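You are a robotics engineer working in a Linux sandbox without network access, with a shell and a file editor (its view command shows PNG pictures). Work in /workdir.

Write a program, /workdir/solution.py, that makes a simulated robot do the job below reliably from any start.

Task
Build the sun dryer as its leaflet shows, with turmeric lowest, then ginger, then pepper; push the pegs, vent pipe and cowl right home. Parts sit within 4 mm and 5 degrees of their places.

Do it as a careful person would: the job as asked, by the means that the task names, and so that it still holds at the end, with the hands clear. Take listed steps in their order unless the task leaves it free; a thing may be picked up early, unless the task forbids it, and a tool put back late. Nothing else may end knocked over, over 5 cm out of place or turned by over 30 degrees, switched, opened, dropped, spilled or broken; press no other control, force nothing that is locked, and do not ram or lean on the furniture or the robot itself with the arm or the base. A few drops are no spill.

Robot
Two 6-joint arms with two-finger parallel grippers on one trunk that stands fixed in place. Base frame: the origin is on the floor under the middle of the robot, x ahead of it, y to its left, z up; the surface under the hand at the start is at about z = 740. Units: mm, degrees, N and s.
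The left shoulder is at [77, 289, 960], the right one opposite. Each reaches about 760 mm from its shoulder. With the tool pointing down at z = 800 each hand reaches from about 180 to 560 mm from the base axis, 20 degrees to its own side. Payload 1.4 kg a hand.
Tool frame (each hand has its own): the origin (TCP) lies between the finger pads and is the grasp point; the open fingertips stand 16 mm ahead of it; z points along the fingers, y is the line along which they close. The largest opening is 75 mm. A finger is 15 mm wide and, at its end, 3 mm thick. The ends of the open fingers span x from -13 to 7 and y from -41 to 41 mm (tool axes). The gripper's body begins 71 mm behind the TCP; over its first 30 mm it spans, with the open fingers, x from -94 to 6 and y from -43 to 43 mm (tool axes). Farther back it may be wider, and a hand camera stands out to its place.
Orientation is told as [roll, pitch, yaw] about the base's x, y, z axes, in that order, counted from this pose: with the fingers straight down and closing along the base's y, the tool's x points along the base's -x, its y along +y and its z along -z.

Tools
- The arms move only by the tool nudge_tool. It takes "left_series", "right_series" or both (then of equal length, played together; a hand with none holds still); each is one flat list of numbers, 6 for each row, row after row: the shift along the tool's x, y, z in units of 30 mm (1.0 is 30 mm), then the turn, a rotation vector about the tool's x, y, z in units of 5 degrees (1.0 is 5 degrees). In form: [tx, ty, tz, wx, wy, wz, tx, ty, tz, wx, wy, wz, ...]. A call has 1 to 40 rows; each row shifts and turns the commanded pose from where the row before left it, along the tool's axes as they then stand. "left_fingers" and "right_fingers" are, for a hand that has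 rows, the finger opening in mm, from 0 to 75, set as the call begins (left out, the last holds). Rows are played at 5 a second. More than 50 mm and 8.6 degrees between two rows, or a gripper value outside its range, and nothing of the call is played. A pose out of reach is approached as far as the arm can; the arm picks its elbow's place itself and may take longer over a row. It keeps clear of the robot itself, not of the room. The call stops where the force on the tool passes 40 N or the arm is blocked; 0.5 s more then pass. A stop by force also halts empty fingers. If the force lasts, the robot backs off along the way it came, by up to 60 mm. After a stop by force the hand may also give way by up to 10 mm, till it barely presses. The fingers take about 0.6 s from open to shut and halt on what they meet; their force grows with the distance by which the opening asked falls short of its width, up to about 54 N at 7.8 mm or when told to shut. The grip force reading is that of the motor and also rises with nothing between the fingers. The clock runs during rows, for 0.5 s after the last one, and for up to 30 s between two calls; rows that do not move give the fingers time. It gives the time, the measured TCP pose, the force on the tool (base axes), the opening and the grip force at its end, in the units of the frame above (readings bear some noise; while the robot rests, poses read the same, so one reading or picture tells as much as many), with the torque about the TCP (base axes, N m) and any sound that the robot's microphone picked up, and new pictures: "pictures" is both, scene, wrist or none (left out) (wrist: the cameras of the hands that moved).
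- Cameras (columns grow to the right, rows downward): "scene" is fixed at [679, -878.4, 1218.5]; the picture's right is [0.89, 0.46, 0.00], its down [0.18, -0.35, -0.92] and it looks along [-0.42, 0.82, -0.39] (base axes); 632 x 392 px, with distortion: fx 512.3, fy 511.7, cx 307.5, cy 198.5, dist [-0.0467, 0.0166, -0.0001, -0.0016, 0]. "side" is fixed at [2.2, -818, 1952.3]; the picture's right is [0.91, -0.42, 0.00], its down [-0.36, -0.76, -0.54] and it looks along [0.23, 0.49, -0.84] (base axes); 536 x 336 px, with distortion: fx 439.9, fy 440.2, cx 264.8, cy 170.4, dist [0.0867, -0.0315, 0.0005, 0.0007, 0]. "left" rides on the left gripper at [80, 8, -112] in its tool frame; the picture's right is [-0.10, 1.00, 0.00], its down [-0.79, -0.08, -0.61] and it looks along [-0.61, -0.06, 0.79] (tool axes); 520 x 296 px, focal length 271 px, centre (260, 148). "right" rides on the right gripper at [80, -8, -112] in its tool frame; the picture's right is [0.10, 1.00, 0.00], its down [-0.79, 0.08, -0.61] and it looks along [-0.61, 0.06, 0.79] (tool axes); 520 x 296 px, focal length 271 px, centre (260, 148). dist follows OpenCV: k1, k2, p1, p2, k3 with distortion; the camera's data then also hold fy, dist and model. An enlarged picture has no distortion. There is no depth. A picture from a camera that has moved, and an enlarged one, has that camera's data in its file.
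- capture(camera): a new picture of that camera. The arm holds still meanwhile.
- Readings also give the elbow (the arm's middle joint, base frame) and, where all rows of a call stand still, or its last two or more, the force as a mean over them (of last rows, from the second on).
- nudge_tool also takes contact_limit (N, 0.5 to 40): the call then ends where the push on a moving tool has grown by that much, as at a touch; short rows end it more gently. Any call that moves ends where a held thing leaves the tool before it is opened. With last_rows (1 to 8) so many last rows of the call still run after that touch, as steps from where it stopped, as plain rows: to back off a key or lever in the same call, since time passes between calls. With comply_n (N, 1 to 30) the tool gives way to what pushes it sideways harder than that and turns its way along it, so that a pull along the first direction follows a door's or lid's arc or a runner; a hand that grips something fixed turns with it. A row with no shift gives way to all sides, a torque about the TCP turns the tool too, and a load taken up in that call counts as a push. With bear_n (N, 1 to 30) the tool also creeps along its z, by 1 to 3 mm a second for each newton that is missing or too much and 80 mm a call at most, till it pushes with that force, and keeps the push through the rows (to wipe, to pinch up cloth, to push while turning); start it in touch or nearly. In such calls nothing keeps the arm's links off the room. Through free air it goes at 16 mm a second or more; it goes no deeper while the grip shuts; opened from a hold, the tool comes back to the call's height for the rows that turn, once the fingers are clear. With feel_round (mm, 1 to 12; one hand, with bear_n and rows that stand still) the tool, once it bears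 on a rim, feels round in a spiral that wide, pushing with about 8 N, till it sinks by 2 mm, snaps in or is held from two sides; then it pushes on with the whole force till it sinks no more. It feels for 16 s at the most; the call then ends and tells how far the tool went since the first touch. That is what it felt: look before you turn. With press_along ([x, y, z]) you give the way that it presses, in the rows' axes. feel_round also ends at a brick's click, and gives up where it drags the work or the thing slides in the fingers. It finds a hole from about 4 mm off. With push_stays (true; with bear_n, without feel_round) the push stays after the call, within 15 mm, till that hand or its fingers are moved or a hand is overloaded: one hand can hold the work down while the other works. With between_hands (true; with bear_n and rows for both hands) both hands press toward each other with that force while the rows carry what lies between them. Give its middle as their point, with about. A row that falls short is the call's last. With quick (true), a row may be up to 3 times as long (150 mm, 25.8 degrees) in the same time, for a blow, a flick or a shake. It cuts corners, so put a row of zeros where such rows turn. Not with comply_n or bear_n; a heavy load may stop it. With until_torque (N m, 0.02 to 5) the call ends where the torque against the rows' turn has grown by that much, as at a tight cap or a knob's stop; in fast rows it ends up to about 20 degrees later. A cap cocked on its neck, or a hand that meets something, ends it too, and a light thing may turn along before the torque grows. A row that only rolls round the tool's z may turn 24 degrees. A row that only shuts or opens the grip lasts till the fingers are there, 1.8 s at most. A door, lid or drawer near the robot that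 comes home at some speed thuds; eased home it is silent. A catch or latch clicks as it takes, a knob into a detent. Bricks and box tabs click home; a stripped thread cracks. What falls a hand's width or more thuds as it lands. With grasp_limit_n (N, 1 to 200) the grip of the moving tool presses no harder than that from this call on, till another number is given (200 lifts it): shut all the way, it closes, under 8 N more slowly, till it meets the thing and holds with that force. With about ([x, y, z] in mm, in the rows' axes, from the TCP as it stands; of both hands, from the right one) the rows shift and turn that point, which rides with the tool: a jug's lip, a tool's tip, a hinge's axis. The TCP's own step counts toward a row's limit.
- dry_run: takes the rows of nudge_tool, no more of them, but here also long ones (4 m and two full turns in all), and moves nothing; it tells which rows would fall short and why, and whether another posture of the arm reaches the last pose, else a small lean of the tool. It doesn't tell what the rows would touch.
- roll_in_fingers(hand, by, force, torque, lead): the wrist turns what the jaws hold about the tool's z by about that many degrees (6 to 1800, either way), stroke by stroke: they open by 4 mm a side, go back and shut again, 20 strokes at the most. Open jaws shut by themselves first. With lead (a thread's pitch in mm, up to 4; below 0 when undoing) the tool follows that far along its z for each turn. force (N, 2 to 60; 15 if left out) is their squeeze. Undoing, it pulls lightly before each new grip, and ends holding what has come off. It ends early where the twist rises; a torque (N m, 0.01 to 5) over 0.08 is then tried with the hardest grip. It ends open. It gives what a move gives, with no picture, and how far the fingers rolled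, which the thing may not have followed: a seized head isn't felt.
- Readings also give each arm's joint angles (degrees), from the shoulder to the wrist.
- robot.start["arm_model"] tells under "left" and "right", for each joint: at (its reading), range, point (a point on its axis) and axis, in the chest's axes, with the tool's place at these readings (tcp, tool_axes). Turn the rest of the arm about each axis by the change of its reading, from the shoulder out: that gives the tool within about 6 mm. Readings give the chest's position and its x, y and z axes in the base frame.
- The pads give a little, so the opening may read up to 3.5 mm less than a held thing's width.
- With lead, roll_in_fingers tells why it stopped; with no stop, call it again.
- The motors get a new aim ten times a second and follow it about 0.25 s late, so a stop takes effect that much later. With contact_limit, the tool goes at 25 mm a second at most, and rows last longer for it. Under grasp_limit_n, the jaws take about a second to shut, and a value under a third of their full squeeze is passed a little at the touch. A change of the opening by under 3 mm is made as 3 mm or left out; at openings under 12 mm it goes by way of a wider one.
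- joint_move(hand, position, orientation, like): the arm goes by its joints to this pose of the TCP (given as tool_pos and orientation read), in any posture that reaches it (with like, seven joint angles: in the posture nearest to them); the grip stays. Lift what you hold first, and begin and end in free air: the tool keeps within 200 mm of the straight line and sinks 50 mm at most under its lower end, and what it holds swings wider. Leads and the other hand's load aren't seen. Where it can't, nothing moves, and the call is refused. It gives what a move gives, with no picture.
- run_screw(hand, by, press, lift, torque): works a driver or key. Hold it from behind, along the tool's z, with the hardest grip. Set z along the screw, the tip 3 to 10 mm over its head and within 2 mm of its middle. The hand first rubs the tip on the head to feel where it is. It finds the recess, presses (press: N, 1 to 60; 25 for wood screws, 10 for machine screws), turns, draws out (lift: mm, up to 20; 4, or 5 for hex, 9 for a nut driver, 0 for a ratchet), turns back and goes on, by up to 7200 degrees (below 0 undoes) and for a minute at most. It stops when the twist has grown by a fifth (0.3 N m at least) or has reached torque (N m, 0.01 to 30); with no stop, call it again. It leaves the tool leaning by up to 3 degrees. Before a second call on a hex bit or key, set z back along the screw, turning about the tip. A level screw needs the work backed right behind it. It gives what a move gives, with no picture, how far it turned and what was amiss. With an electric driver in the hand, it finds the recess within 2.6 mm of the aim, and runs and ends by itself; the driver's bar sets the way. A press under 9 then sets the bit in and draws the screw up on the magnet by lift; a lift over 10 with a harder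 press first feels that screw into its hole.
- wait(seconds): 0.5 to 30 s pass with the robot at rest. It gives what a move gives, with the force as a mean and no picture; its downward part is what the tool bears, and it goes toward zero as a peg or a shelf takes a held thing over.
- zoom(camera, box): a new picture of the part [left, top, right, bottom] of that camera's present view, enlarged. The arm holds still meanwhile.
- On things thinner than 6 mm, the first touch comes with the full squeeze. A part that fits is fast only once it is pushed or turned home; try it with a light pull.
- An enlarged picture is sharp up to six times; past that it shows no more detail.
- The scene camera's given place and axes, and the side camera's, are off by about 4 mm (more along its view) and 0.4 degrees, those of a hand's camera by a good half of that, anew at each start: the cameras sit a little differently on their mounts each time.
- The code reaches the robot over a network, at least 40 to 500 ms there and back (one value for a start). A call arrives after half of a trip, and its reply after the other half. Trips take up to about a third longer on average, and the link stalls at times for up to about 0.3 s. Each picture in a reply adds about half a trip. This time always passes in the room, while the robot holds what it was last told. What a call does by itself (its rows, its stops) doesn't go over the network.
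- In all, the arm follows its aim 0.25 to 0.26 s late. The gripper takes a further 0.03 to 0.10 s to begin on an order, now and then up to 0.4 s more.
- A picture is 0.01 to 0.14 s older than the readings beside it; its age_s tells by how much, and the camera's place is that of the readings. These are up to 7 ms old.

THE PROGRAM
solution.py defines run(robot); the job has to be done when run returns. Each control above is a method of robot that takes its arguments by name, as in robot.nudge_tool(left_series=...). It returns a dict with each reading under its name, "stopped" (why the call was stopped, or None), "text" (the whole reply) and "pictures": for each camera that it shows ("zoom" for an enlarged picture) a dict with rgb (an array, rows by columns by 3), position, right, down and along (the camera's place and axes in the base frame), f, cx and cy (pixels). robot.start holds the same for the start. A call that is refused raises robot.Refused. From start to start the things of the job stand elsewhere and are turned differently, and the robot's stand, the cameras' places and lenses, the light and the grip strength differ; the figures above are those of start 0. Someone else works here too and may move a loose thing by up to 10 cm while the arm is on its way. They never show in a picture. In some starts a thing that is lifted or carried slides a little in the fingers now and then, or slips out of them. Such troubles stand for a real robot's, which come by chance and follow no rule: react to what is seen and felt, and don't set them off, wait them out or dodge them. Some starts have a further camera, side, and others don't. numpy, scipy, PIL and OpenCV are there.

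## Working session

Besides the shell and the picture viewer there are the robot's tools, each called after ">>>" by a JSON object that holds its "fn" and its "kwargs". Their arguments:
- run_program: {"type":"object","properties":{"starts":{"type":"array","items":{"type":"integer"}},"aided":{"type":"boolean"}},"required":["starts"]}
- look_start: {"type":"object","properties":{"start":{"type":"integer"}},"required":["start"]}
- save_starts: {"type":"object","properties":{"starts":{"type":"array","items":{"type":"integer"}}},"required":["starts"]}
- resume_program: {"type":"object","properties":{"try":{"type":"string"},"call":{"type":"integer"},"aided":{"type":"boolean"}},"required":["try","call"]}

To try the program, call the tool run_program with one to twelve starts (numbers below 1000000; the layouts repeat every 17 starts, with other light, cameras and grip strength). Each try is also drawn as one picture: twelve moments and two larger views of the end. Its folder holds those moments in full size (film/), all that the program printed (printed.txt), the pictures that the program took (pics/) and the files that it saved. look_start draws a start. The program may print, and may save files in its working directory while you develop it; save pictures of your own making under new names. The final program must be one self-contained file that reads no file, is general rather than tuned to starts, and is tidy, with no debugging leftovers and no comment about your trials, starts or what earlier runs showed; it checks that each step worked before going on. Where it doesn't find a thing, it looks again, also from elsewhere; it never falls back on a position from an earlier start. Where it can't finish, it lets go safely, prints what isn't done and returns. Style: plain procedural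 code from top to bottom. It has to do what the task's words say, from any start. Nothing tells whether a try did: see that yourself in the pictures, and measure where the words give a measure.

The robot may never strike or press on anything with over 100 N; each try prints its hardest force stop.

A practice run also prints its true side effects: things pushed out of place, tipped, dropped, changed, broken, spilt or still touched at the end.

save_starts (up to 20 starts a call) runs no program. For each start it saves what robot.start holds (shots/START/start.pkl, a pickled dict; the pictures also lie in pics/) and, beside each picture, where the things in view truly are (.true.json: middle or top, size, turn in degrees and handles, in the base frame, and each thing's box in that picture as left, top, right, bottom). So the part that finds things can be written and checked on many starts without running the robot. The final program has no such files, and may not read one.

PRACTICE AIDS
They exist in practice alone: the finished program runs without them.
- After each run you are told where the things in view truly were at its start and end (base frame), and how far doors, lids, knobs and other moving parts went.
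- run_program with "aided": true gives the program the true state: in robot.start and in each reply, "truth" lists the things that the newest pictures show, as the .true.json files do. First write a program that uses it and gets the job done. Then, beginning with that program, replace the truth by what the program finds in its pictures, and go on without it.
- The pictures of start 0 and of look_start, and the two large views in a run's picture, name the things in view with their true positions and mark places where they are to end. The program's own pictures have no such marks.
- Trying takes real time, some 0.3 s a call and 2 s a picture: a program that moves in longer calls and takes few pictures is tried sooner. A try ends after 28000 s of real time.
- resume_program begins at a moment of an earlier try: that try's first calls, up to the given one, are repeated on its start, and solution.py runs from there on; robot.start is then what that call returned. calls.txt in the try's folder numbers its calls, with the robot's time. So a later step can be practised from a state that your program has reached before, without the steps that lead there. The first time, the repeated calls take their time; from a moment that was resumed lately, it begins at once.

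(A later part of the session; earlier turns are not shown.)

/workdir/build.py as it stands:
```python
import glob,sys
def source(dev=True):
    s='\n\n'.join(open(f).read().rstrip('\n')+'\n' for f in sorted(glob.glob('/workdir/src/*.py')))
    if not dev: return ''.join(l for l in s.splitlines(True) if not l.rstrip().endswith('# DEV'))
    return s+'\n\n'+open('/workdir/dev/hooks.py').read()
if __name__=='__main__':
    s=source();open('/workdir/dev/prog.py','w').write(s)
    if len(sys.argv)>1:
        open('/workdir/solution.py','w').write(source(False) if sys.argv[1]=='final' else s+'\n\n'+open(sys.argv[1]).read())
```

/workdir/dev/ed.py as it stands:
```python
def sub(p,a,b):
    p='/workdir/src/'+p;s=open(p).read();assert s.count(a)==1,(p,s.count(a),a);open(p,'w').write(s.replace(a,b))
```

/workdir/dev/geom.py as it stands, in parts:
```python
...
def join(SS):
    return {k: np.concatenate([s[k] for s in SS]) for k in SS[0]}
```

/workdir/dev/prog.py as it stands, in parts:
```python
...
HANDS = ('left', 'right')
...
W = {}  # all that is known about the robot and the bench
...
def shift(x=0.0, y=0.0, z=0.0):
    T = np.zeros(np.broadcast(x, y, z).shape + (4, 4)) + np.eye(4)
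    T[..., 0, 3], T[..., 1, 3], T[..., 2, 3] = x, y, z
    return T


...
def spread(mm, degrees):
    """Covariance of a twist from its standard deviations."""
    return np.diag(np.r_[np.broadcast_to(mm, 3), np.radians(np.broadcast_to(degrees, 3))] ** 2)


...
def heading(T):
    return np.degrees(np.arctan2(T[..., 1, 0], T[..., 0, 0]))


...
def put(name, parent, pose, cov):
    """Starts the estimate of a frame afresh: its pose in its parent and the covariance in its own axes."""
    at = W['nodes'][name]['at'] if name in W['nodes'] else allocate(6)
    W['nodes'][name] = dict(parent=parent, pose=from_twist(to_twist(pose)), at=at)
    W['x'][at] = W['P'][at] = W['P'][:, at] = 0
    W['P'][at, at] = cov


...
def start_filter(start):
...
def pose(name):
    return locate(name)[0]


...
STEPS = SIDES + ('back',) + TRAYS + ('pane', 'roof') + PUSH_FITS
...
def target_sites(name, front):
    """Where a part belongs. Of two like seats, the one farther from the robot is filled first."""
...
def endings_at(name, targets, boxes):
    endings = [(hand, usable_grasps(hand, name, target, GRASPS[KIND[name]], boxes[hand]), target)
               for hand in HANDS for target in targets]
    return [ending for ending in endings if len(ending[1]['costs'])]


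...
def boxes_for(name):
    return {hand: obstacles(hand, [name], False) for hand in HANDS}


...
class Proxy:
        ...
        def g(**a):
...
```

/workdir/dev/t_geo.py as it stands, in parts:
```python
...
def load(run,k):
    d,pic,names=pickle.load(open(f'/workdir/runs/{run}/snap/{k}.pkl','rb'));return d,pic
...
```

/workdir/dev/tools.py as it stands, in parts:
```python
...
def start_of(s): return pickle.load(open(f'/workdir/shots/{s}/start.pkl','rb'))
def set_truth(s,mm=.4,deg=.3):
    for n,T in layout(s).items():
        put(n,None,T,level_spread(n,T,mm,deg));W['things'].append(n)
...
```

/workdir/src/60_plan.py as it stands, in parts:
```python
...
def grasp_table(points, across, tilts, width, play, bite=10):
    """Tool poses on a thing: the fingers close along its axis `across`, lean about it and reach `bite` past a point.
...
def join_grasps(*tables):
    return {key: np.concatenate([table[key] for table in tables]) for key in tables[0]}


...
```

```bash
cd /workdir && cat src/30_filter.py src/50_finding.py
```

```text
# ---------------------------------------------------------------- the filter

# An arm's errors: six joint offsets, the give of joints 2 to 6 (degrees per N m), and two backlash widths.
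ARM_MEAN = np.array([0, 0, 0, 0, 0, 0, 0.04, 0.02, 0.31, 0.47, 0.47, 0.13, 0.12])
ARM_SPREAD = np.array([0.5, 0.5, 0.5, 3.5, 2.0, 2.0, 0.02, 0.04, 0.08, 0.15, 0.2, 0.03, 0.03])
TOOL_SLACK = spread(0.3, 0.05)


def allocate(count):
    start = len(W['x'])
    W['x'] = np.r_[W['x'], np.zeros(count)]
    W['P'] = np.pad(W['P'], (0, count))
    return slice(start, start + count)


def put(name, parent, pose, cov):
    """Starts the estimate of a frame afresh: its pose in its parent and the covariance in its own axes."""
    at = W['nodes'][name]['at'] if name in W['nodes'] else allocate(6)
    W['nodes'][name] = dict(parent=parent, pose=from_twist(to_twist(pose)), at=at)
    W['x'][at] = W['P'][at] = W['P'][:, at] = 0
    W['P'][at, at] = cov


def loosen(name, cov):
    at = W['nodes'][name]['at']
    W['P'][at, at] += cov


def level_spread(name, pose, mm, degrees):
    """Covariance, in its own axes, of a thing that may have slid and turned on a level surface."""
    A = adjoint(pose)
    A[:3, 3:] = 0
    cov = A.T @ spread((mm, mm, 0.15), (0.08, 0.08, degrees)) @ A
    return without_spin(name, cov)


def without_spin(name, cov):
    if model_of(name)['turns'] == 0:
        cov = cov.copy()
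        cov[5] = cov[:, 5] = 0
        cov[5, 5] = 1e-8
    return cov


def start_filter(start):
    W.update(x=np.zeros(0), P=np.zeros((0, 0)), nodes={}, arms={}, state={}, cameras={}, held=dict.fromkeys(HANDS),
             things=[], unseen=[], seated={}, pushed=set(), handy=set(), done=[], snaps=0, setbacks=0, upset=False)
    for hand in HANDS:
        W['arms'][hand] = allocate(len(ARM_MEAN))
        W['x'][W['arms'][hand]] = ARM_MEAN
        put('mount ' + hand, None, nominal_mount(hand) @ turn('y', -0.6), np.eye(6))
        put(hand, 'arm', np.eye(4), TOOL_SLACK)
    take_readings(start)
    W.update(aim={hand: W['state'][hand]['read'] for hand in HANDS}, trail=dict.fromkeys(HANDS, np.zeros(6)))
    for camera in HANDS + ('scene',):
        picture = start['pictures'][camera]
        pose = shift(*picture['position'])
        pose[:3, :3] = Rotation.from_matrix(np.transpose([picture['right'], picture['down'], picture['along']])).as_matrix()
        if camera in HANDS:
            put('eye ' + camera, camera, inv(W['state'][camera]['read']) @ pose, np.eye(6))
        else:
            put('eye ' + camera, None, pose, np.eye(6))
        W['cameras'][camera] = dict(f=picture['f'], cx=picture['cx'], cy=picture['cy'], size=picture['rgb'].shape[1::-1])
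    forget_calibration()


def forget_calibration():
    """Keeps the estimates of the robot's errors but gives them their full uncertainty."""
    blocks = [(W['arms'][hand], np.diag(ARM_SPREAD ** 2)) for hand in HANDS]
    blocks += [(W['nodes']['mount ' + hand]['at'], spread((15, 5, 5), (0.3, 0.45, 0.05))) for hand in HANDS]
    blocks += [(W['nodes']['eye ' + camera]['at'], spread((1.5, 1.5, 2.5), 0.2) if camera in HANDS else spread((4, 4, 7), 0.4))
               for camera in W['cameras']]
    for at, cov in blocks:
        W['P'][at] = W['P'][:, at] = 0
        W['P'][at, at] = cov


def take_readings(reply):
    for hand in HANDS:
        if hand + '_tool_pos' not in reply:
            continue
        roll, pitch, yaw = reply[hand + '_orientation']
        read = shift(*reply[hand + '_tool_pos']) @ turn('z', yaw) @ turn('y', pitch) @ turn('x', roll) @ DOWN
        coarse = np.delete(reply[hand + '_joint angles'], 2)
        q = solve_joints(hand, read, nominal_mount(hand))
        if not np.abs(q - coarse).max() < 1:
            q = coarse
        old = W['state'].get(hand, dict(q=q, play=0.0))
        set_state(hand, dict(read=read, q=q, play=turret_play(old, q), gap=reply[hand + '_finger_gap'],
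                             force=np.array(reply[hand + '_ft_force'])))


def turret_play(state, q):
    """Where the first joint stands in its backlash, from -1 to 1, after a move to q."""
    return np.clip(state['play'] - (q[0] - state['q'][0]) / ARM_MEAN[11], -1, 1)


def set_state(hand, state):
    if hand in W['state'] and np.abs(state['q'] - W['state'][hand]['q']).max() > 3:
        put(hand, 'arm', np.eye(4), TOOL_SLACK)
    elif hand in W['state'] and np.abs(state['q'] - W['state'][hand]['q']).max() > 0.2:
        loosen(hand, TOOL_SLACK / 4)
    W['state'][hand] = state


def error_terms(hand, q, play):
    """The matrix that turns an arm's error figures into the errors of its six joints."""
    name = W['held'][hand]
    load = (model_of(name)['kg'], apply(W['nodes'][name]['pose'], model_of(name)['middle'])[0]) if name else (0.0, (0, 0, 0))
    torques = gravity_torques(hand, q, load)
    return np.column_stack([np.eye(6), np.diag(torques)[:, 1:], np.eye(6)[0] * play, np.tanh(torques / 0.05)])


def true_joints(hand):
    state = W['state'][hand]
    return state['q'] + error_terms(hand, state['q'], state['play']) @ W['x'][W['arms'][hand]]


def locate(name):
    """A frame's pose, and how its twist in the world depends on the filter's state."""
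    node = W['nodes'][name]
    if node['parent'] is None:
        T, J = np.eye(4), np.zeros((6, len(W['x'])))
    elif node['parent'] == 'arm':
        state = W['state'][name]
        if 'terms' not in state or state['load'] != W['held'][name]:
            state.update(terms=error_terms(name, state['q'], state['play']), load=W['held'][name])
        mount, J = locate('mount ' + name)
        frames = link_frames(name, state['q'] + state['terms'] @ W['x'][W['arms'][name]], mount)
        points, axes = joint_axes(name, frames)
        J[:, W['arms'][name]] = np.radians(np.hstack([np.cross(points, axes), axes]).T) @ state['terms']
        T = frames[5]
    else:
        T, J = locate(node['parent'])
    T = T @ node['pose'] @ from_twist(W['x'][node['at']])
    J[:, node['at']] += adjoint(T)
    return T, J


def pose(name):
    return locate(name)[0]


def relative(name, frame):
    """Pose of one frame in another, and its derivative in the former's axes."""
    (A, JA), (B, JB) = locate(name), locate(frame)
    return inv(B) @ A, adjoint(inv(A)) @ (JA - JB)


def doubt(name, frame):
    """Largest standard deviation (mm) of the corners of a thing, as seen from another frame."""
    G = relative(name, frame)[1]
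    corners = model_of(name)['corners']
    corners = box(*np.column_stack([corners.min(0), corners.max(0)]).ravel())
    moves = np.array([adjoint(shift(*-corner))[:3] @ G for corner in corners])
    return np.sqrt(np.linalg.eigvalsh(moves @ W['P'] @ np.swapaxes(moves, 1, 2)).max())


def fuse(name, frame, seen, info, pull, floor):
    """Takes in that a thing was seen at a pose in a frame; info and pull are the fit's normal equations there."""
    soften = np.linalg.inv(np.eye(6) + info @ floor)
    info, pull = soften @ info, soften @ pull
    before = W['x'].copy()
    for _ in range(3):
        expected, G = relative(name, frame)
        gain = W['P'] @ G.T @ np.linalg.inv(np.eye(6) + info @ G @ W['P'] @ G.T)
        W['x'] = before + gain @ (info @ (to_twist(inv(expected) @ seen) + G @ (W['x'] - before)) + pull)
    P = W['P'] - gain @ info @ G @ W['P']
    W['P'] = (P + P.T) / 2
# ---------------------------------------------------------------- finding things on the bench

MAP_CORNER, MAP_SIZE = np.array([130.0, -660.0]), np.array([690, 1320])  # the part of the bench that is searched
POOR_MATCH, FAIR_MATCH, SURE_MATCH = 0.35, 0.55, 0.72
# How materials look against the bare bench (lightness, red over blue, red over green, roughness), and the spread.
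SHADES = {'table': ((-0.03, 0, 0, 0.03), (0.2, 0.06, 0.04, 0.25)), 'paper': ((0, 0.05, 0.04, 0), (0.35, 0.08, 0.05, 1)),
          'slate': ((-0.62, -0.04, 0.01, 0), (0.25, 0.06, 0.04, 1)), 'black': ((-1, 0, 0.02, 0), (0.35, 0.09, 0.05, 1)),
          'pine': ((-0.25, 0.36, 0.15, 0), (0.55, 0.12, 0.05, 1)), 'teak': ((-0.55, 0.56, 0.31, 0), (0.45, 0.18, 0.08, 1)),
          'peg': ((-0.62, 0.18, 0.18, 0), (0.3, 0.12, 0.09, 1)), 'metal': ((-0.1, -0.01, 0.01, 0.22), (0.45, 0.06, 0.04, 0.1))}
SPICES = {'turmeric': (-0.38, 0.45, 0.27), 'ginger': (-0.26, 0.2, 0.07), 'pepper': (-0.64, 0.02, 0)}


def revisit(picture):
    """Puts the arms' states back to what they were for a picture."""
    for hand in HANDS:
        set_state(hand, picture['state'][hand])


def open_pixels(picture, leave_out):
    """Where a picture shows the map's part of the bench and nothing that is known, and those points of the bench."""
    revisit(picture)
    scene, small = stage(picture['camera'], leave_out), np.array(picture['size']) // 4
    rays = rays_through(picture, (np.indices(small).T.reshape(-1, 2) + 0.5) * picture['size'] / small - 0.5)
    eye = inv(scene['to_camera'])
    points = rays * ((eye[2, 3] - TABLE) / np.maximum(-rays @ eye[2, :3], 1e-3))[:, None]
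    hidden = np.isfinite(cast(scene['solids'], rays, 0, False)[0]) | behind_balls(points, scene['balls'])
    shown = cv2.erode((~hidden & (rays @ eye[2, :3] < -0.1)).reshape(small[::-1]).astype(np.uint8), np.ones((3, 3)))
    return shown > 0, apply(eye, points).reshape(*small[::-1], 3)


def shades(picture, shown, points):
    """Each pixel's colour against that of the bare bench, whose shading is fitted as a smooth surface."""
    colours = layer(picture, 'log') @ np.array([[0.33, 1, 1], [0.34, 0, -1], [0.33, -1, 0]], np.float32)
    small = cv2.resize(colours, shown.shape[::-1], interpolation=cv2.INTER_AREA)
    u, v = np.meshgrid(np.linspace(-1, 1, shown.shape[1]), np.linspace(-1, 1, shown.shape[0]))
    terms = np.dstack([np.ones_like(u), u, v, u * u, u * v, v * v])
    bench = shown & (np.abs(points[..., 0] - 410) < 220) & (np.abs(points[..., 1]) < 560)
    if bench.sum() < 100:
        return None
    values, basis = small[bench], terms[bench]
    pale = values[values[:, 0] - values[:, 1] >= np.median(values[:, 0] - values[:, 1])]
    fit = np.outer(np.eye(6)[0], np.median(pale, 0))
    for _ in range(4):
        weights = np.exp(-0.5 * (((values - basis @ fit) / (0.12, 0.04, 0.03)) ** 2).sum(1))
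        fit = np.linalg.solve((basis.T * weights) @ basis + np.diag([1e-6] + [3] * 5), (basis.T * weights) @ values)
    colours -= cv2.resize((terms @ fit).astype(np.float32), picture['size'])
    light = colours[..., 0]
    roughness = np.sqrt(np.maximum(cv2.blur(light ** 2, (7, 7)) - cv2.blur(light, (7, 7)) ** 2, 0))
    return np.dstack([colours, np.minimum(roughness, 0.3)])


def bench_views(pictures, leave_out=()):
    """For each picture, how much its pixels look like each material, where it counts, and its camera's matrix."""
    views = []
    for picture in pictures:
        shown, points = open_pixels(picture, leave_out)
        if picture.get('shades') is None:
            picture['shades'] = shades(picture, shown, points)
        if picture['shades'] is not None:
            K = np.array([[picture['f'], 0, picture['cx'] - 0.5], [0, picture['f'], picture['cy'] - 0.5], [0, 0, 1]])
            views.append(dict(shades=picture['shades'], matrix=K @ inv(pose(picture['eye']))[:3],
                              shown=cv2.resize(shown.astype(np.float32), picture['size'])))
    return views


def material_map(views, material, height, cell, unseen=0.1):
    """How much each cell of the bench's map looks like a material at a height, from 0 to 1, in the views that show it."""
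    mean, deviation = np.array(SHADES[material], np.float32)
    rows, columns = (MAP_SIZE // cell).tolist()
    cells = np.array([[0, cell, MAP_CORNER[0]], [cell, 0, MAP_CORNER[1]], [0, 0, TABLE + height], [0, 0, 1]])
    total = np.zeros((rows, columns, 2), np.float32) + np.float32((0.5 * unseen, 0.5))
    for view in views:
        if material not in view:
            likeness = np.exp(-0.5 * np.square((view['shades'] - mean) / deviation) @ np.ones(4, np.float32))
            view[material] = np.dstack([likeness * view['shown'], view['shown']])
        total += cv2.warpPerspective(view[material], view['matrix'] @ cells, (columns, rows),
                                     flags=cv2.INTER_LINEAR | cv2.WARP_INVERSE_MAP)
    return total[..., 0] / total[..., 1]


def stencils(model, rest, cell):
    """What a resting thing shows from above, with the bench around it: for each material, a mask for each height."""
    side = 3 * (2 * int((np.linalg.norm(apply(rest, model['corners'])[:, :2], axis=1).max() + 12) / cell) + 3)
    points = (np.indices((side, side)).reshape(2, -1).T - (side - 1) / 2) * cell / 3
    depth, material, _ = cast([(model, shift(z=5000) @ turn('x', 180) @ rest)],
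                              np.column_stack([points * (1, -1) / 5000, np.ones(len(points))]))
    bare = np.isinf(depth)
    level = np.round((5000 - np.minimum(depth, 5000)) / (4 * cell)) * 4 * cell
    away = cv2.distanceTransform(bare.reshape(side, side).astype(np.uint8), cv2.DIST_L2, 3).ravel() * cell / 3
    areas = {name: (away > 2) & (away < 12) if name == 'table' else material == MATERIALS.index(name) for name in SHADES}
    return {name: {height: np.float32((area & (level == height)).reshape(side // 3, 3, -1, 3).sum((1, 3)) / area.sum())
                   for height in np.unique(level[area])} for name, area in areas.items() if area.sum() > 0.02 * (~bare).sum()}


def candidates(views, kind, rest, count):
    """The poses on the bench where the views' colours best suit a thing, with their scores."""
    model = MODELS[kind]
    cell, step = (6, 6) if model['radius'] > 100 else (3, 6) if model['radius'] > 50 else (2, 15)
    layers = [[(material_map(views, material, height, cell), mask) for height, mask in masks.items()]
              for material, masks in stencils(model, rest, cell).items()]
    side, best, yaws = len(layers[0][0][1]), np.zeros(MAP_SIZE // cell), np.zeros(MAP_SIZE // cell)
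    for yaw in range(0, (1, 360, 180)[model['turns']] if abs(rest[2, 2]) > 0.99 else 360, step):
        spin = cv2.getRotationMatrix2D(((side - 1) / 2,) * 2, yaw, 1)
        shares = [sum(cv2.filter2D(image, -1, cv2.warpAffine(mask, spin, (side, side))) for image, mask in parts) for parts in layers]
        score = np.prod(shares, 0)
        yaws[score > best] = yaw
        best = np.maximum(best, score)
    found = []
    for _ in range(count):
        at = np.unravel_index(best.argmax(), best.shape)
        found.append((shift(*(MAP_CORNER + cell * np.array(at)), TABLE) @ turn('z', yaws[at]) @ rest, best[at] ** (1 / len(layers))))
        cv2.circle(best, (int(at[1]), int(at[0])), int(12 / cell) + 3, 0, -1)
    return found


def study_stored(pictures, name):
    """Fits a thing to earlier pictures in turn. Gives its mean match, counted down where few of them show it."""
    matches = []
    for picture in pictures:
        revisit(picture)
        matches += study(picture, [name]).values()
    return np.sum(sorted(matches)[-3:]) / (min(len(matches), 3) + 0.25)


def by_sight(pictures, name):
    """The pictures that show a thing, those with the most of it first."""
    worths = []
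    for picture in pictures:
        revisit(picture)
        samples = edge_samples(picture, model_of(name), relative(name, picture['eye'])[0], stage(picture['camera'], [name]), 100)
        worths.append(samples['weight'].sum())
    return [pictures[k] for k in np.argsort(worths)[::-1] if worths[k] > 4]


def find(name, pictures, rests):
    """Searches stored pictures for a thing in the given rest poses. Tells whether it was found."""
    now, kind = dict(state=dict(W['state'])), KIND[name]
    put(name, None, np.eye(4), np.eye(6))
    views, before, results = bench_views(pictures), (W['x'], W['P']), []
    for place, _ in sorted([found for rest in rests for found in candidates(views, kind, rest, 6)], key=lambda found: -found[1]):
        for T in lookalikes(name, place):
            W['x'], W['P'] = before[0].copy(), before[1].copy()
            put(name, None, T, level_spread(name, T, 3 + model_of(name)['radius'] / 12, 6))
            shown = by_sight(pictures, name)
            results.append((study_stored(shown[:4], name), W['x'], W['P'], W['nodes'][name], shown[4:]))
            log('   candidate', name, T[:2, 3], heading(T), results[-1][0])  # DEV
        if max(result[0] for result in results) > SURE_MATCH:
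            break
    match, W['x'], W['P'], W['nodes'][name], others = max(results, key=lambda result: result[0])
    if match > FAIR_MATCH:
        study_stored(others, name)
        W['things'].append(name)
    else:
        W['x'], W['P'] = before
    revisit(now)
    return match > FAIR_MATCH


def name_trays(pictures, names):
    """Tells trays that have just been found apart by the colour of their contents."""
    now, colours = dict(state=dict(W['state'])), {name: [np.zeros(4)] for name in names}
    inside = np.array([(x, y, 5.0) for x in range(-45, 46, 6) for y in range(-27, 28, 6)])
    for picture, name in itertools.product([picture for picture in pictures if picture.get('shades') is not None], names):
        revisit(picture)
        scene, points = stage(picture['camera'], [name]), apply(relative(name, picture['eye'])[0], inside)
        uv = project(picture, points)
        shown = within(picture, uv, 2) & (points[:, 2] > 20) & in_sight(points, scene['solids'], scene['balls'])
        colours[name] += list(sample(picture['shades'], uv[None])[0, shown])
    revisit(now)
    log('   trays', {name: np.mean(colours[name], 0) for name in names})  # DEV
    order = min(itertools.permutations(names), key=lambda order: sum(
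        np.square((np.mean(colours[seen], 0)[:3] - SPICES[name]) * (1, 2, 3)).sum() for name, seen in zip(names, order)))
    W['nodes'].update(zip(names, [W['nodes'][seen] for seen in order]))


def note_bench(pictures):
    """Notes the outline of the bare bench, and boxes around what stands on it and is no part of the job."""
    now, views = dict(state=dict(W['state'])), bench_views(pictures)
    revisit(now)
    bare = cv2.erode(np.uint8(material_map(views, 'table', 0, 3) > 0.6), np.ones((5, 5)))
    corners = cv2.convexHull(cv2.findNonZero(bare))
    W['bench'] = ConvexHull(MAP_CORNER + 3 * corners[:, 0, ::-1]).equations
    strange, W['unseen'] = cv2.erode(cv2.fillConvexPoly(np.zeros_like(bare), corners, 1), np.ones((21, 21)), borderValue=0), []
    for low, high in ((0, 35), (45, 120)):
        strange = cv2.morphologyEx(strange & (material_map(views, 'table', low, 3, 1.0) < 0.45), cv2.MORPH_OPEN, np.ones((4, 4)))
        for column, row, columns, rows, _ in cv2.connectedComponentsWithStats(strange)[2][1:]:
            (x0, y0), (x1, y1) = MAP_CORNER + 3 * np.array([(row - 1, column - 1), (row + rows, column + columns)])
            W['unseen'].append((x0, x1, y0, y1, 0, TABLE + high, 0))
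```

```bash
cd /workdir; ls dev; cat dev/t_x.py; cat dev/xlib.py; cat dev/few.py dev/g.sh
```

```text
__pycache__
ed.py
empty.py
explore.py
few.py
fitgeo.py
g.sh
geom.py
hooks.py
kin.py
pm.py
prog.py
run1.py
run2.py
run3.py
run4.py
t_cal.py
t_cand.py
t_cowl.py
t_find.py
t_geo.py
t_peg.py
t_pinch.py
t_pipe.py
t_plan.py
t_plan2.py
t_snap.py
t_stiff.py
t_survey.py
t_v.py
t_way.py
t_x.py
tools.py
x.py
xlib.py
from tools import *
restore(glob.glob('/workdir/runs/033_start27/ck_*_end.pkl')[0]);name='peg 2';front=W['front']
t=target_sites(name,front)[2];print([pose('mount '+h)[:3,3] for h in HANDS])
for hand in HANDS:
  B=obstacles(hand,[name],False)
  for tilt in range(-5,31,5):
    G=grasp_table([(-13,0,1.5,0)],'y',[tilt],14,6,4.5)
    q,room=reach_at(hand,name,t,G['poses']);R=joint_room(hand,q)[:,0];f=R.min(0).argmax()
    print(hand,tilt,f,R[:,f].round(),np.array([clearance(hand,q[k,0,f][None],gripper_balls(26 if k<3 else 14),B,-30)[0] for k in range(6)]).round(1))
from PIL import Image as _I
def shot(cam,pts,tag):
    p=snapshot(cam,pts)
    if p: _I.fromarray(p['rgb']).save(tag+'.png')
def tr(*names):
    r=W['robot'].capture(camera='scene')
    return ' '.join(str((t['name'][-4:],t['centre'],t['tilt'])) for t in r['truth'] if any(n in t['name'] for n in names))
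def ramp(hand,point,d,forces,*names,each=None):
    q0=W['state'][hand]['q'];T0=pose(hand);p,a=joint_axes(hand,link_frames(hand,true_joints(hand),pose('mount '+hand)))
    lead=np.degrees((a*np.cross((point-p)/1000,d)).sum(1)/STIFFNESS);last=0
    for f in forces:
        n=2+int(abs(f-last)/4)
        P=link_frames(hand,q0+np.r_[np.linspace(last,f,n+1),f,f][:,None]*lead,nominal_mount(hand))[5];last=f
        ok=nudge(hand,inv(P[:-1])@P[1:]);r=DEV['reply']
        print('f',f,'F',r[hand+'_ft_force'],'moved',tw(shift(*-point)@pose(hand)@inv(T0)@shift(*point)),'snaps',W['snaps'],tr(*names) if names else '')
        if each: each(f)
        if not ok: break
def poke_plan(name,hands=HANDS):
    S=pose(name);S=site_pose(name,seat_site(name,W['seated'][name]));best=[]
    n=4000;tilt,yaw,roll=RNG.uniform((30,-25,0),(90,25,360),(n,3)).T
    P=shift(-19.2,0,1)@turn('z',yaw)@turn('y',-tilt)@turn('z',roll)@DOWN@shift(-1,0,-16)
    tips=apply(P,box(-5,7,-3,3,16,16));lead=tips[np.arange(n),tips[...,0].argmax(1)]
    P=shift(-19.2-lead[:,0],-lead[:,1]*.7,-lead[:,2]*.7)@P
    for hand in hands:
        boxes=obstacles(hand,[name],False)
        q=[joints_for(hand,S@shift(x)@P) for x in(-12,0,6)]
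        room=np.min([joint_room(hand,x) for x in q],0);gap=np.min([clearance(hand,x,gripper_balls(0),boxes) for x in q[:2]],0)
        c=np.where((room>3)&(gap>1),np.degrees(np.arccos(P[:,0,2]))/10+20/np.maximum(room,1),1e9);k=c.argmin()
        best.append((c[k],hand,P[k],room[k],gap[k],tilt[k],yaw[k],roll[k]))
    b=min(best,key=lambda b:b[0]);print('poke',b[:2],np.round(b[3:]));return b[1],b[2],S
MOST_SETBACKS=5
#!/bin/bash
# usage: g.sh run [from] [to]
sed -n "${2:-1},${3:-99999}{=;p}" /workdir/runs/$1/log.txt | paste -d: - - | grep -E "${P:-SETBACK|PLAN|place|  grip|result|held misfit|pinch|home\?}" | sed -E 's/np.float64\(([0-9]+\.[0-9]{2})[0-9e-]*\)/\1/g; s/ +/ /g' | cut -c1-${C:-150}
```

View /workdir/runs/033_start24/film.png

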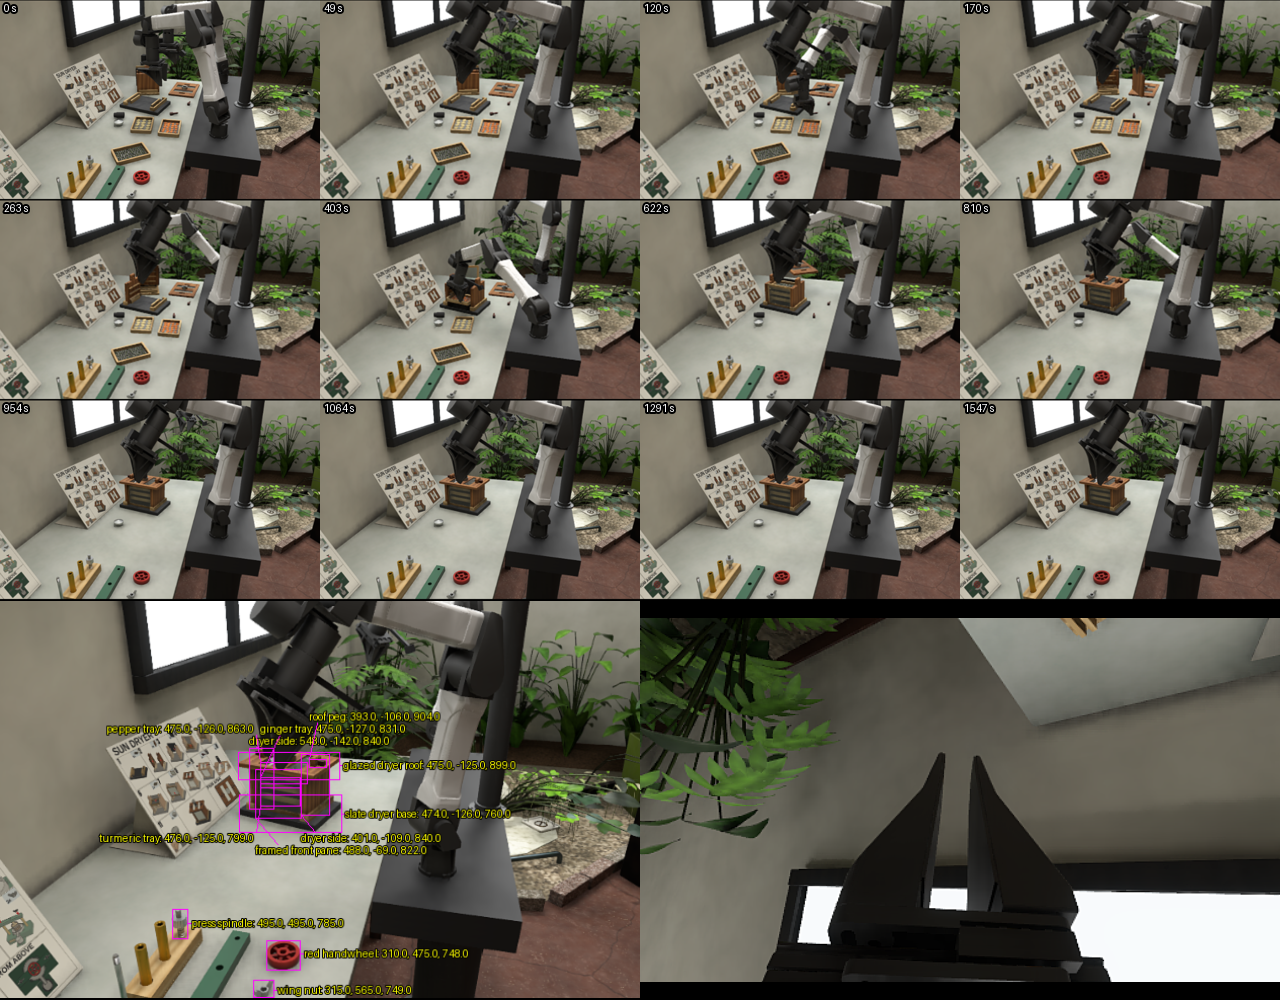

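```bash
cd /workdir && cat dev/tools.py | head -60; cat dev/t_plan.py; python3 - <<'E'
import pickle
s=pickle.load(open('/workdir/shots/0/start.pkl','rb'))
print([(j['range']) for j in s['arm_model']['left']['joints']] if 'joints' in s['arm_model']['left'] else s['arm_model']['left'])
E
```

```text
import os
os.environ['OPENBLAS_NUM_THREADS']='1'
import sys,pickle,json,glob,time
sys.path.insert(0,'/workdir/dev')
import prog
from prog import *
from PIL import Image
np.set_printoptions(precision=2,suppress=True,linewidth=170)
NAME={'slate dryer base':'base','dryer side':'side','black back panel':'back','turmeric tray':'turmeric','ginger tray':'ginger','pepper tray':'pepper','framed front pane':'pane','glazed dryer roof':'roof','roof peg':'peg','black vent pipe':'pipe','vent cowl':'cowl','panel holder':'holder','sun dryer leaflet':'leaflet'}
def tpose(t):
    n=NAME[t['name']];c=t['centre'];T=shift(c[0],c[1],t['foot_top_z'][0])@turn('z',t['yaw'])
    if n=='side': return T@shift(-5)
    if n=='leaflet': return T@turn('z',90)@shift(-96.5)@REST_POSES[n][0]
    return T@REST_POSES[KIND.get(n,n)][0]
def layout(s):
    th={}
    for f in sorted(glob.glob(f'/workdir/shots/{s%17}/pics/*.true.json')):
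        for t in json.load(open(f))['things']:
            if t['name'] in NAME: th[(t['name'],tuple(t['centre']))]=t
    out={}
    for t in sorted(th.values(),key=lambda t:-t['centre'][1]):
        n=NAME[t['name']]
        if n in('side','peg'): n+=' 2' if n+' 1' in out else ' 1'
        out[n]=tpose(t)
    if 'holder' not in out: out['holder']=out['side 1']@inv(IN_HOLDER['side 1'])
    return out
def start_of(s): return pickle.load(open(f'/workdir/shots/{s}/start.pkl','rb'))
def set_truth(s,mm=.4,deg=.3):
    for n,T in layout(s).items():
        put(n,None,T,level_spread(n,T,mm,deg));W['things'].append(n)
def overlay(pic,names=None,scale=2,gamma=1):
    img=cv2.resize(pic['rgb'],None,fx=scale,fy=scale,interpolation=cv2.INTER_CUBIC)
    if gamma!=1: img=(255*(img/255.)**gamma).astype(np.uint8)
    for n in names or W['things']:
        S=edge_samples(pic,model_of(n),relative(n,pic['eye'])[0],stage(pic['camera'],[n]))
        for u,nn in zip(S['uv'],S['normal']):
            t=np.array([nn[1],-nn[0]])*.7
            a,b=[tuple(int(round(v)) for v in (((u+w*t)+.5)*scale-.5)*16) for w in(-1,1)]
            cv2.line(img,a,b,(0,255,0),1,cv2.LINE_AA,4)
    return img
def sheet(ims,cols,path='/tmp/m.png',labels=None):
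    H=max(i.shape[0] for i in ims);Wd=max(i.shape[1] for i in ims);rows=-(-len(ims)//cols)
    m=np.zeros((rows*H,cols*Wd,3),np.uint8)
    for k,i in enumerate(ims):
        m[k//cols*H:k//cols*H+i.shape[0],k%cols*Wd:k%cols*Wd+i.shape[1]]=i
        if labels: cv2.putText(m,str(labels[k]),(k%cols*Wd+4,k//cols*H+14),0,.5,(255,255,0))
    Image.fromarray(m).save(path)
def load_survey(s):
    f=sorted(glob.glob(f'/workdir/runs/*_start{s}/survey.pkl'))[-1]
    d,pics,truth=pickle.load(open(f,'rb'));W.clear();W.update(d);return pics,truth
from tools import *
for s in map(int,sys.argv[1:]):
    d,L=pickle.load(open(f'/tmp/found{s}.pkl','rb'));W.clear();W.update(d);W['pushed']=set();t=time.time();out=[]
    R=[(turn('z',g),rehearse(turn('z',g))) for g in(0,180)];front,steps=min(R,key=lambda r:sum(x['cost'] for x in r[1].values()));out.append(f'F{heading(front):.0f}')
    for n in PUSH_FITS:
        if not is_handy(n,steps[n]):
            P=relays(n,site_of(n),boxes_for(n),steps[n]['endings'],steps[n]['boxes'])
            if P: p=cheapest(P);put(n,None,p['target']['pose'],spread(.3,.1));out.append(f"stage {n} {p['costs']:.0f}")
            else: out.append(f'stage {n} ---')
    for n in STEPS:
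        o=n[:3]+':'
        for k in range(3):
            try: p=choose_plan(n,front)
            except Setback: o+='---';T=target_sites(n,front)[0];break
            T=p['target'];o+=f"{p['hand'][0].upper()}{p['costs']:.0f}"+('w' if p['widths']==36 else '')
            if any(np.allclose(T['pose'],x['pose']) for x in target_sites(n,front)): break
            o+='>'
            if T['frame']=='base': W['seated'][n]=T['home']
            put(n,None,T['pose'],spread(.3,.1))
        out.append(o)
        if 'home' not in T: T=target_sites(n,front)[0]
        W['seated'][n]=T['home'];put(n,'base',T['home'],spread(.3,.1))
    print(s,' '.join(out),f'{time.time()-t:.0f}s',flush=True)
{'at': [31.72, 17.1, 0.0, 83.52, 79.31, 90.31, 31.49], 'range': [[-148.0, 173.0], [-88.0, 118.0], [0.0, 0.0], [2.0, 175.0], [-88.0, 88.0], [2.0, 178.0], [-118.0, 118.0]], 'point': [[60.0, 300.0, -40.9], [77.0, 289.5, 0.0], [77.0, 289.5, 0.0], [143.0, 248.6, 252.3], [357.3, 116.2, 266.2], [391.0, 95.4, 192.2], [357.5, 116.3, 156.9]], 'axis': [[0.0, 0.0, -1.0], [0.5258, 0.8506, 0.0], [0.0, 0.0, 0.0], [0.5258, 0.8506, 0.0], [0.5258, 0.8506, 0.0], [0.8506, -0.5258, 0.0012], [-0.0038, -0.004, 1.0]], 'slides': [False, False, False, False, False, False, False], 'tcp': [314.0, 117.0, 25.7], 'tool_axes': [[-1.0, 0.004, -0.0038], [0.004, 1.0, 0.004], [0.0038, 0.004, -1.0]]}
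```

```bash
cd /workdir && python3 build.py && cat > dev/t_far.py <<'E'
from tools import *
def world(s,mx,my=0):
    W.clear();start_filter(start_of(s%17));set_truth(s)
    for h in HANDS: W['nodes']['mount '+h]['pose']=shift(mx-60,my)@W['nodes']['mount '+h]['pose']
def built(upto):
    for n in STEPS[:STEPS.index(upto)]:
        t=target_sites(n,np.eye(4))[0];W['seated'][n]=t['home'];put(n,'base',t['home'],spread(.3,.1))
if __name__=='__main__':
  for s in range(17):
    o=[]
    for mx in (37,60):
        world(s,mx);built('peg 1');name='peg 1';B=boxes_for(name);T=target_sites(name,np.eye(4))[:3]
        E=endings_at(name,T,B)
        o.append(' '.join(f"{h[0]}{t['cost']*4:.0f}:{len(g['costs'])}/{g['costs'][0]:.0f}" for h,g,t in E))
    print(s,pose('base')[:2,3].round(),round(heading(pose('base'))),T[0]['pose'][:2,3].round(),' | '.join(o))
E
cd dev && python3 t_far.py
```

```text
0 [401. -89.] -98 [414.   6.] l8:92/12 l14:102/13 l19:131/12 r8:15/11 r14:20/13 r19:25/14 | l8:104/12 l14:114/13 l19:142/12 r8:21/11 r14:26/13 r19:31/14
1 [485. -80.] 69 [519.  10.]  | r8:1/21 r14:4/14 r19:5/15
2 [447.  26.] -93 [452. 122.] l8:104/12 l14:115/13 l19:147/12 | l8:119/11 l14:138/12 l19:166/12
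3 [ 453. -126.] 0 [ 549. -126.] r8:3/13 r14:8/13 r19:10/15 | r8:7/13 r14:12/13 r19:15/14
4 [ 424. -133.] -97 [436. -38.] l8:66/13 l14:73/14 l19:100/12 r8:15/12 r14:20/13 r19:25/14 | l8:72/12 l14:87/14 l19:119/12 r8:22/11 r14:26/13 r19:31/14
5 [448. -73.] 178 [544. -76.] r8:3/19 r14:8/14 r19:10/15 | r8:7/13 r14:12/13 r19:15/15
6 [ 467. -128.] -34 [ 547. -182.] r8:6/13 r14:11/14 r19:11/15 | r8:11/13 r14:16/13 r19:20/15
7 [ 474. -126.] 167 [ 568. -148.] r8:3/18 r14:8/14 r19:10/15 | r8:7/13 r14:12/13 r19:15/15
8 [ 471. -190.] 26 [ 557. -148.] r8:3/13 r14:8/13 r19:10/15 | r8:7/13 r14:12/13 r19:15/14
9 [ 396. -150.] -87 [ 401. -246.] r8:134/10 r14:157/11 r19:183/12 | r8:135/9 r14:160/11 r19:192/12
10 [467.  -3.] 24 [555.  36.]  | 
11 [ 446. -155.] -90 [446. -59.] l8:20/12 l14:22/14 l19:41/11 r8:15/12 r14:20/14 r19:28/15 | l8:25/12 l14:31/13 l19:47/11 r8:24/12 r14:26/13 r19:31/14
12 [ 421. -115.] -19 [ 512. -146.] r8:11/12 r14:16/13 r19:20/14 | r8:15/11 r14:20/13 r19:25/14
13 [ 480. -173.] -84 [ 490. -268.] r19:3/26 | r8:71/15 r14:80/16 r19:92/16
14 [430.   8.] -93 [435. 104.] l8:113/11 l14:126/12 l19:154/12 | l8:122/10 l14:138/12 l19:168/12 r8:1/21 r14:4/14 r19:5/16
15 [489.   2.] 91 [491. -94.] r8:66/12 r14:74/14 r19:105/12 | r8:86/12 r14:97/13 r19:127/12
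16 [398. -25.] -86 [ 405. -121.] l8:1/22 l14:4/15 l19:5/16 r8:125/10 r14:148/12 r19:181/12 | l8:3/15 l14:8/14 l19:10/15 r8:128/10 r14:150/11 r19:187/11
```

```bash
cd /workdir && cat dev/ed.py && python3 - <<'E'
import sys;sys.path.insert(0,'dev')
from ed import sub
# second family of peg grasps
sub('60_plan',"""    'peg': grasp_table([(x, 0, z, z + (-10 - x) / 3) for x in (-10, -13) for z in (0, 1.5, 3)],
                       'y', range(-60, 61, 5), 14, 6, 4.5),""",
"""    'peg': join_grasps(
        grasp_table([(x, 0, z, z + (-10 - x) / 3) for x in (-10, -13) for z in (0, 1.5, 3)], 'y', range(-60, 61, 5), 14, 6, 4.5),
        *[grasp_table([(-9, 0, 0, 12)], 'x', (-tilt, tilt), 18, 3.5, -1 - 4.95 * np.cos(np.radians(tilt - 45)))
          for tilt in range(20, 71, 5)]),  # by the head's two ends, with the fingertips just short of the shaft""")
E
python3 build.py && cd dev && sed -i 's/for s in range(17)/for s in (1,3,7,10,13)/' t_far.py && python3 t_far.py
```

```text
def sub(p,a,b):
    p='/workdir/src/'+p;s=open(p).read();assert s.count(a)==1,(p,s.count(a),a);open(p,'w').write(s.replace(a,b))
1 [485. -80.] 69 [519.  10.]  | r8:1/21 r14:4/14 r19:5/15
3 [ 453. -126.] 0 [ 549. -126.] r8:3/13 r14:8/13 r19:10/15 | r8:7/13 r14:12/13 r19:15/14
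7 [ 474. -126.] 167 [ 568. -148.] r8:3/18 r14:8/14 r19:10/15 | r8:7/13 r14:12/13 r19:15/15
10 [467.  -3.] 24 [555.  36.]  | 
13 [ 480. -173.] -84 [ 490. -268.] r19:3/26 | r8:71/15 r14:80/16 r19:92/16Traceback (most recent call last):
  File "<stdin>", line 4, in <module>
  File "/workdir/dev/ed.py", line 2, in sub
    p='/workdir/src/'+p;s=open(p).read();assert s.count(a)==1,(p,s.count(a),a);open(p,'w').write(s.replace(a,b))
                          ~~~~^^^
FileNotFoundError: [Errno 2] No such file or directory: '/workdir/src/60_plan'
```

```bash
cd /workdir && cat > dev/ed.py <<'E'
import glob
def sub(p,a,b):
    p=glob.glob('/workdir/src/'+p.replace('.py','')+'*')[0];s=open(p).read();assert s.count(a)==1,(p,s.count(a),a);open(p,'w').write(s.replace(a,b))
E
python3 - <<'E'
import sys;sys.path.insert(0,'dev')
from ed import sub
sub('60_plan',"""    'peg': grasp_table([(x, 0, z, z + (-10 - x) / 3) for x in (-10, -13) for z in (0, 1.5, 3)],
                       'y', range(-60, 61, 5), 14, 6, 4.5),""",
"""    'peg': join_grasps(
        grasp_table([(x, 0, z, z + (-10 - x) / 3) for x in (-10, -13) for z in (0, 1.5, 3)], 'y', range(-60, 61, 5), 14, 6, 4.5),
        *[grasp_table([(-9, 0, 0, 12)], 'x', (-tilt, tilt), 18, 3.5, -1 - 4.95 * np.cos(np.radians(tilt - 45)))
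          for tilt in range(20, 71, 5)]),  # by the head's two ends, with the fingertips just short of the shaft""")
E
python3 build.py && cd dev && python3 t_far.py
```

```text
1 [485. -80.] 69 [519.  10.] l14:12/24 l19:12/26 r14:6/26 r19:6/27 | l14:14/24 l19:14/26 r8:1/21 r14:18/14 r19:19/15
3 [ 453. -126.] 0 [ 549. -126.] r8:3/13 r14:8/13 r19:10/15 | r8:7/13 r14:12/13 r19:15/14
7 [ 474. -126.] 167 [ 568. -148.] r8:3/18 r14:14/14 r19:16/15 | r8:7/13 r14:26/13 r19:29/15
10 [467.  -3.] 24 [555.  36.] l14:10/25 l19:10/26 | l14:10/25 l19:10/26
13 [ 480. -173.] -84 [ 490. -268.] r14:16/25 r19:19/26 | r8:71/15 r14:96/16 r19:108/16
```

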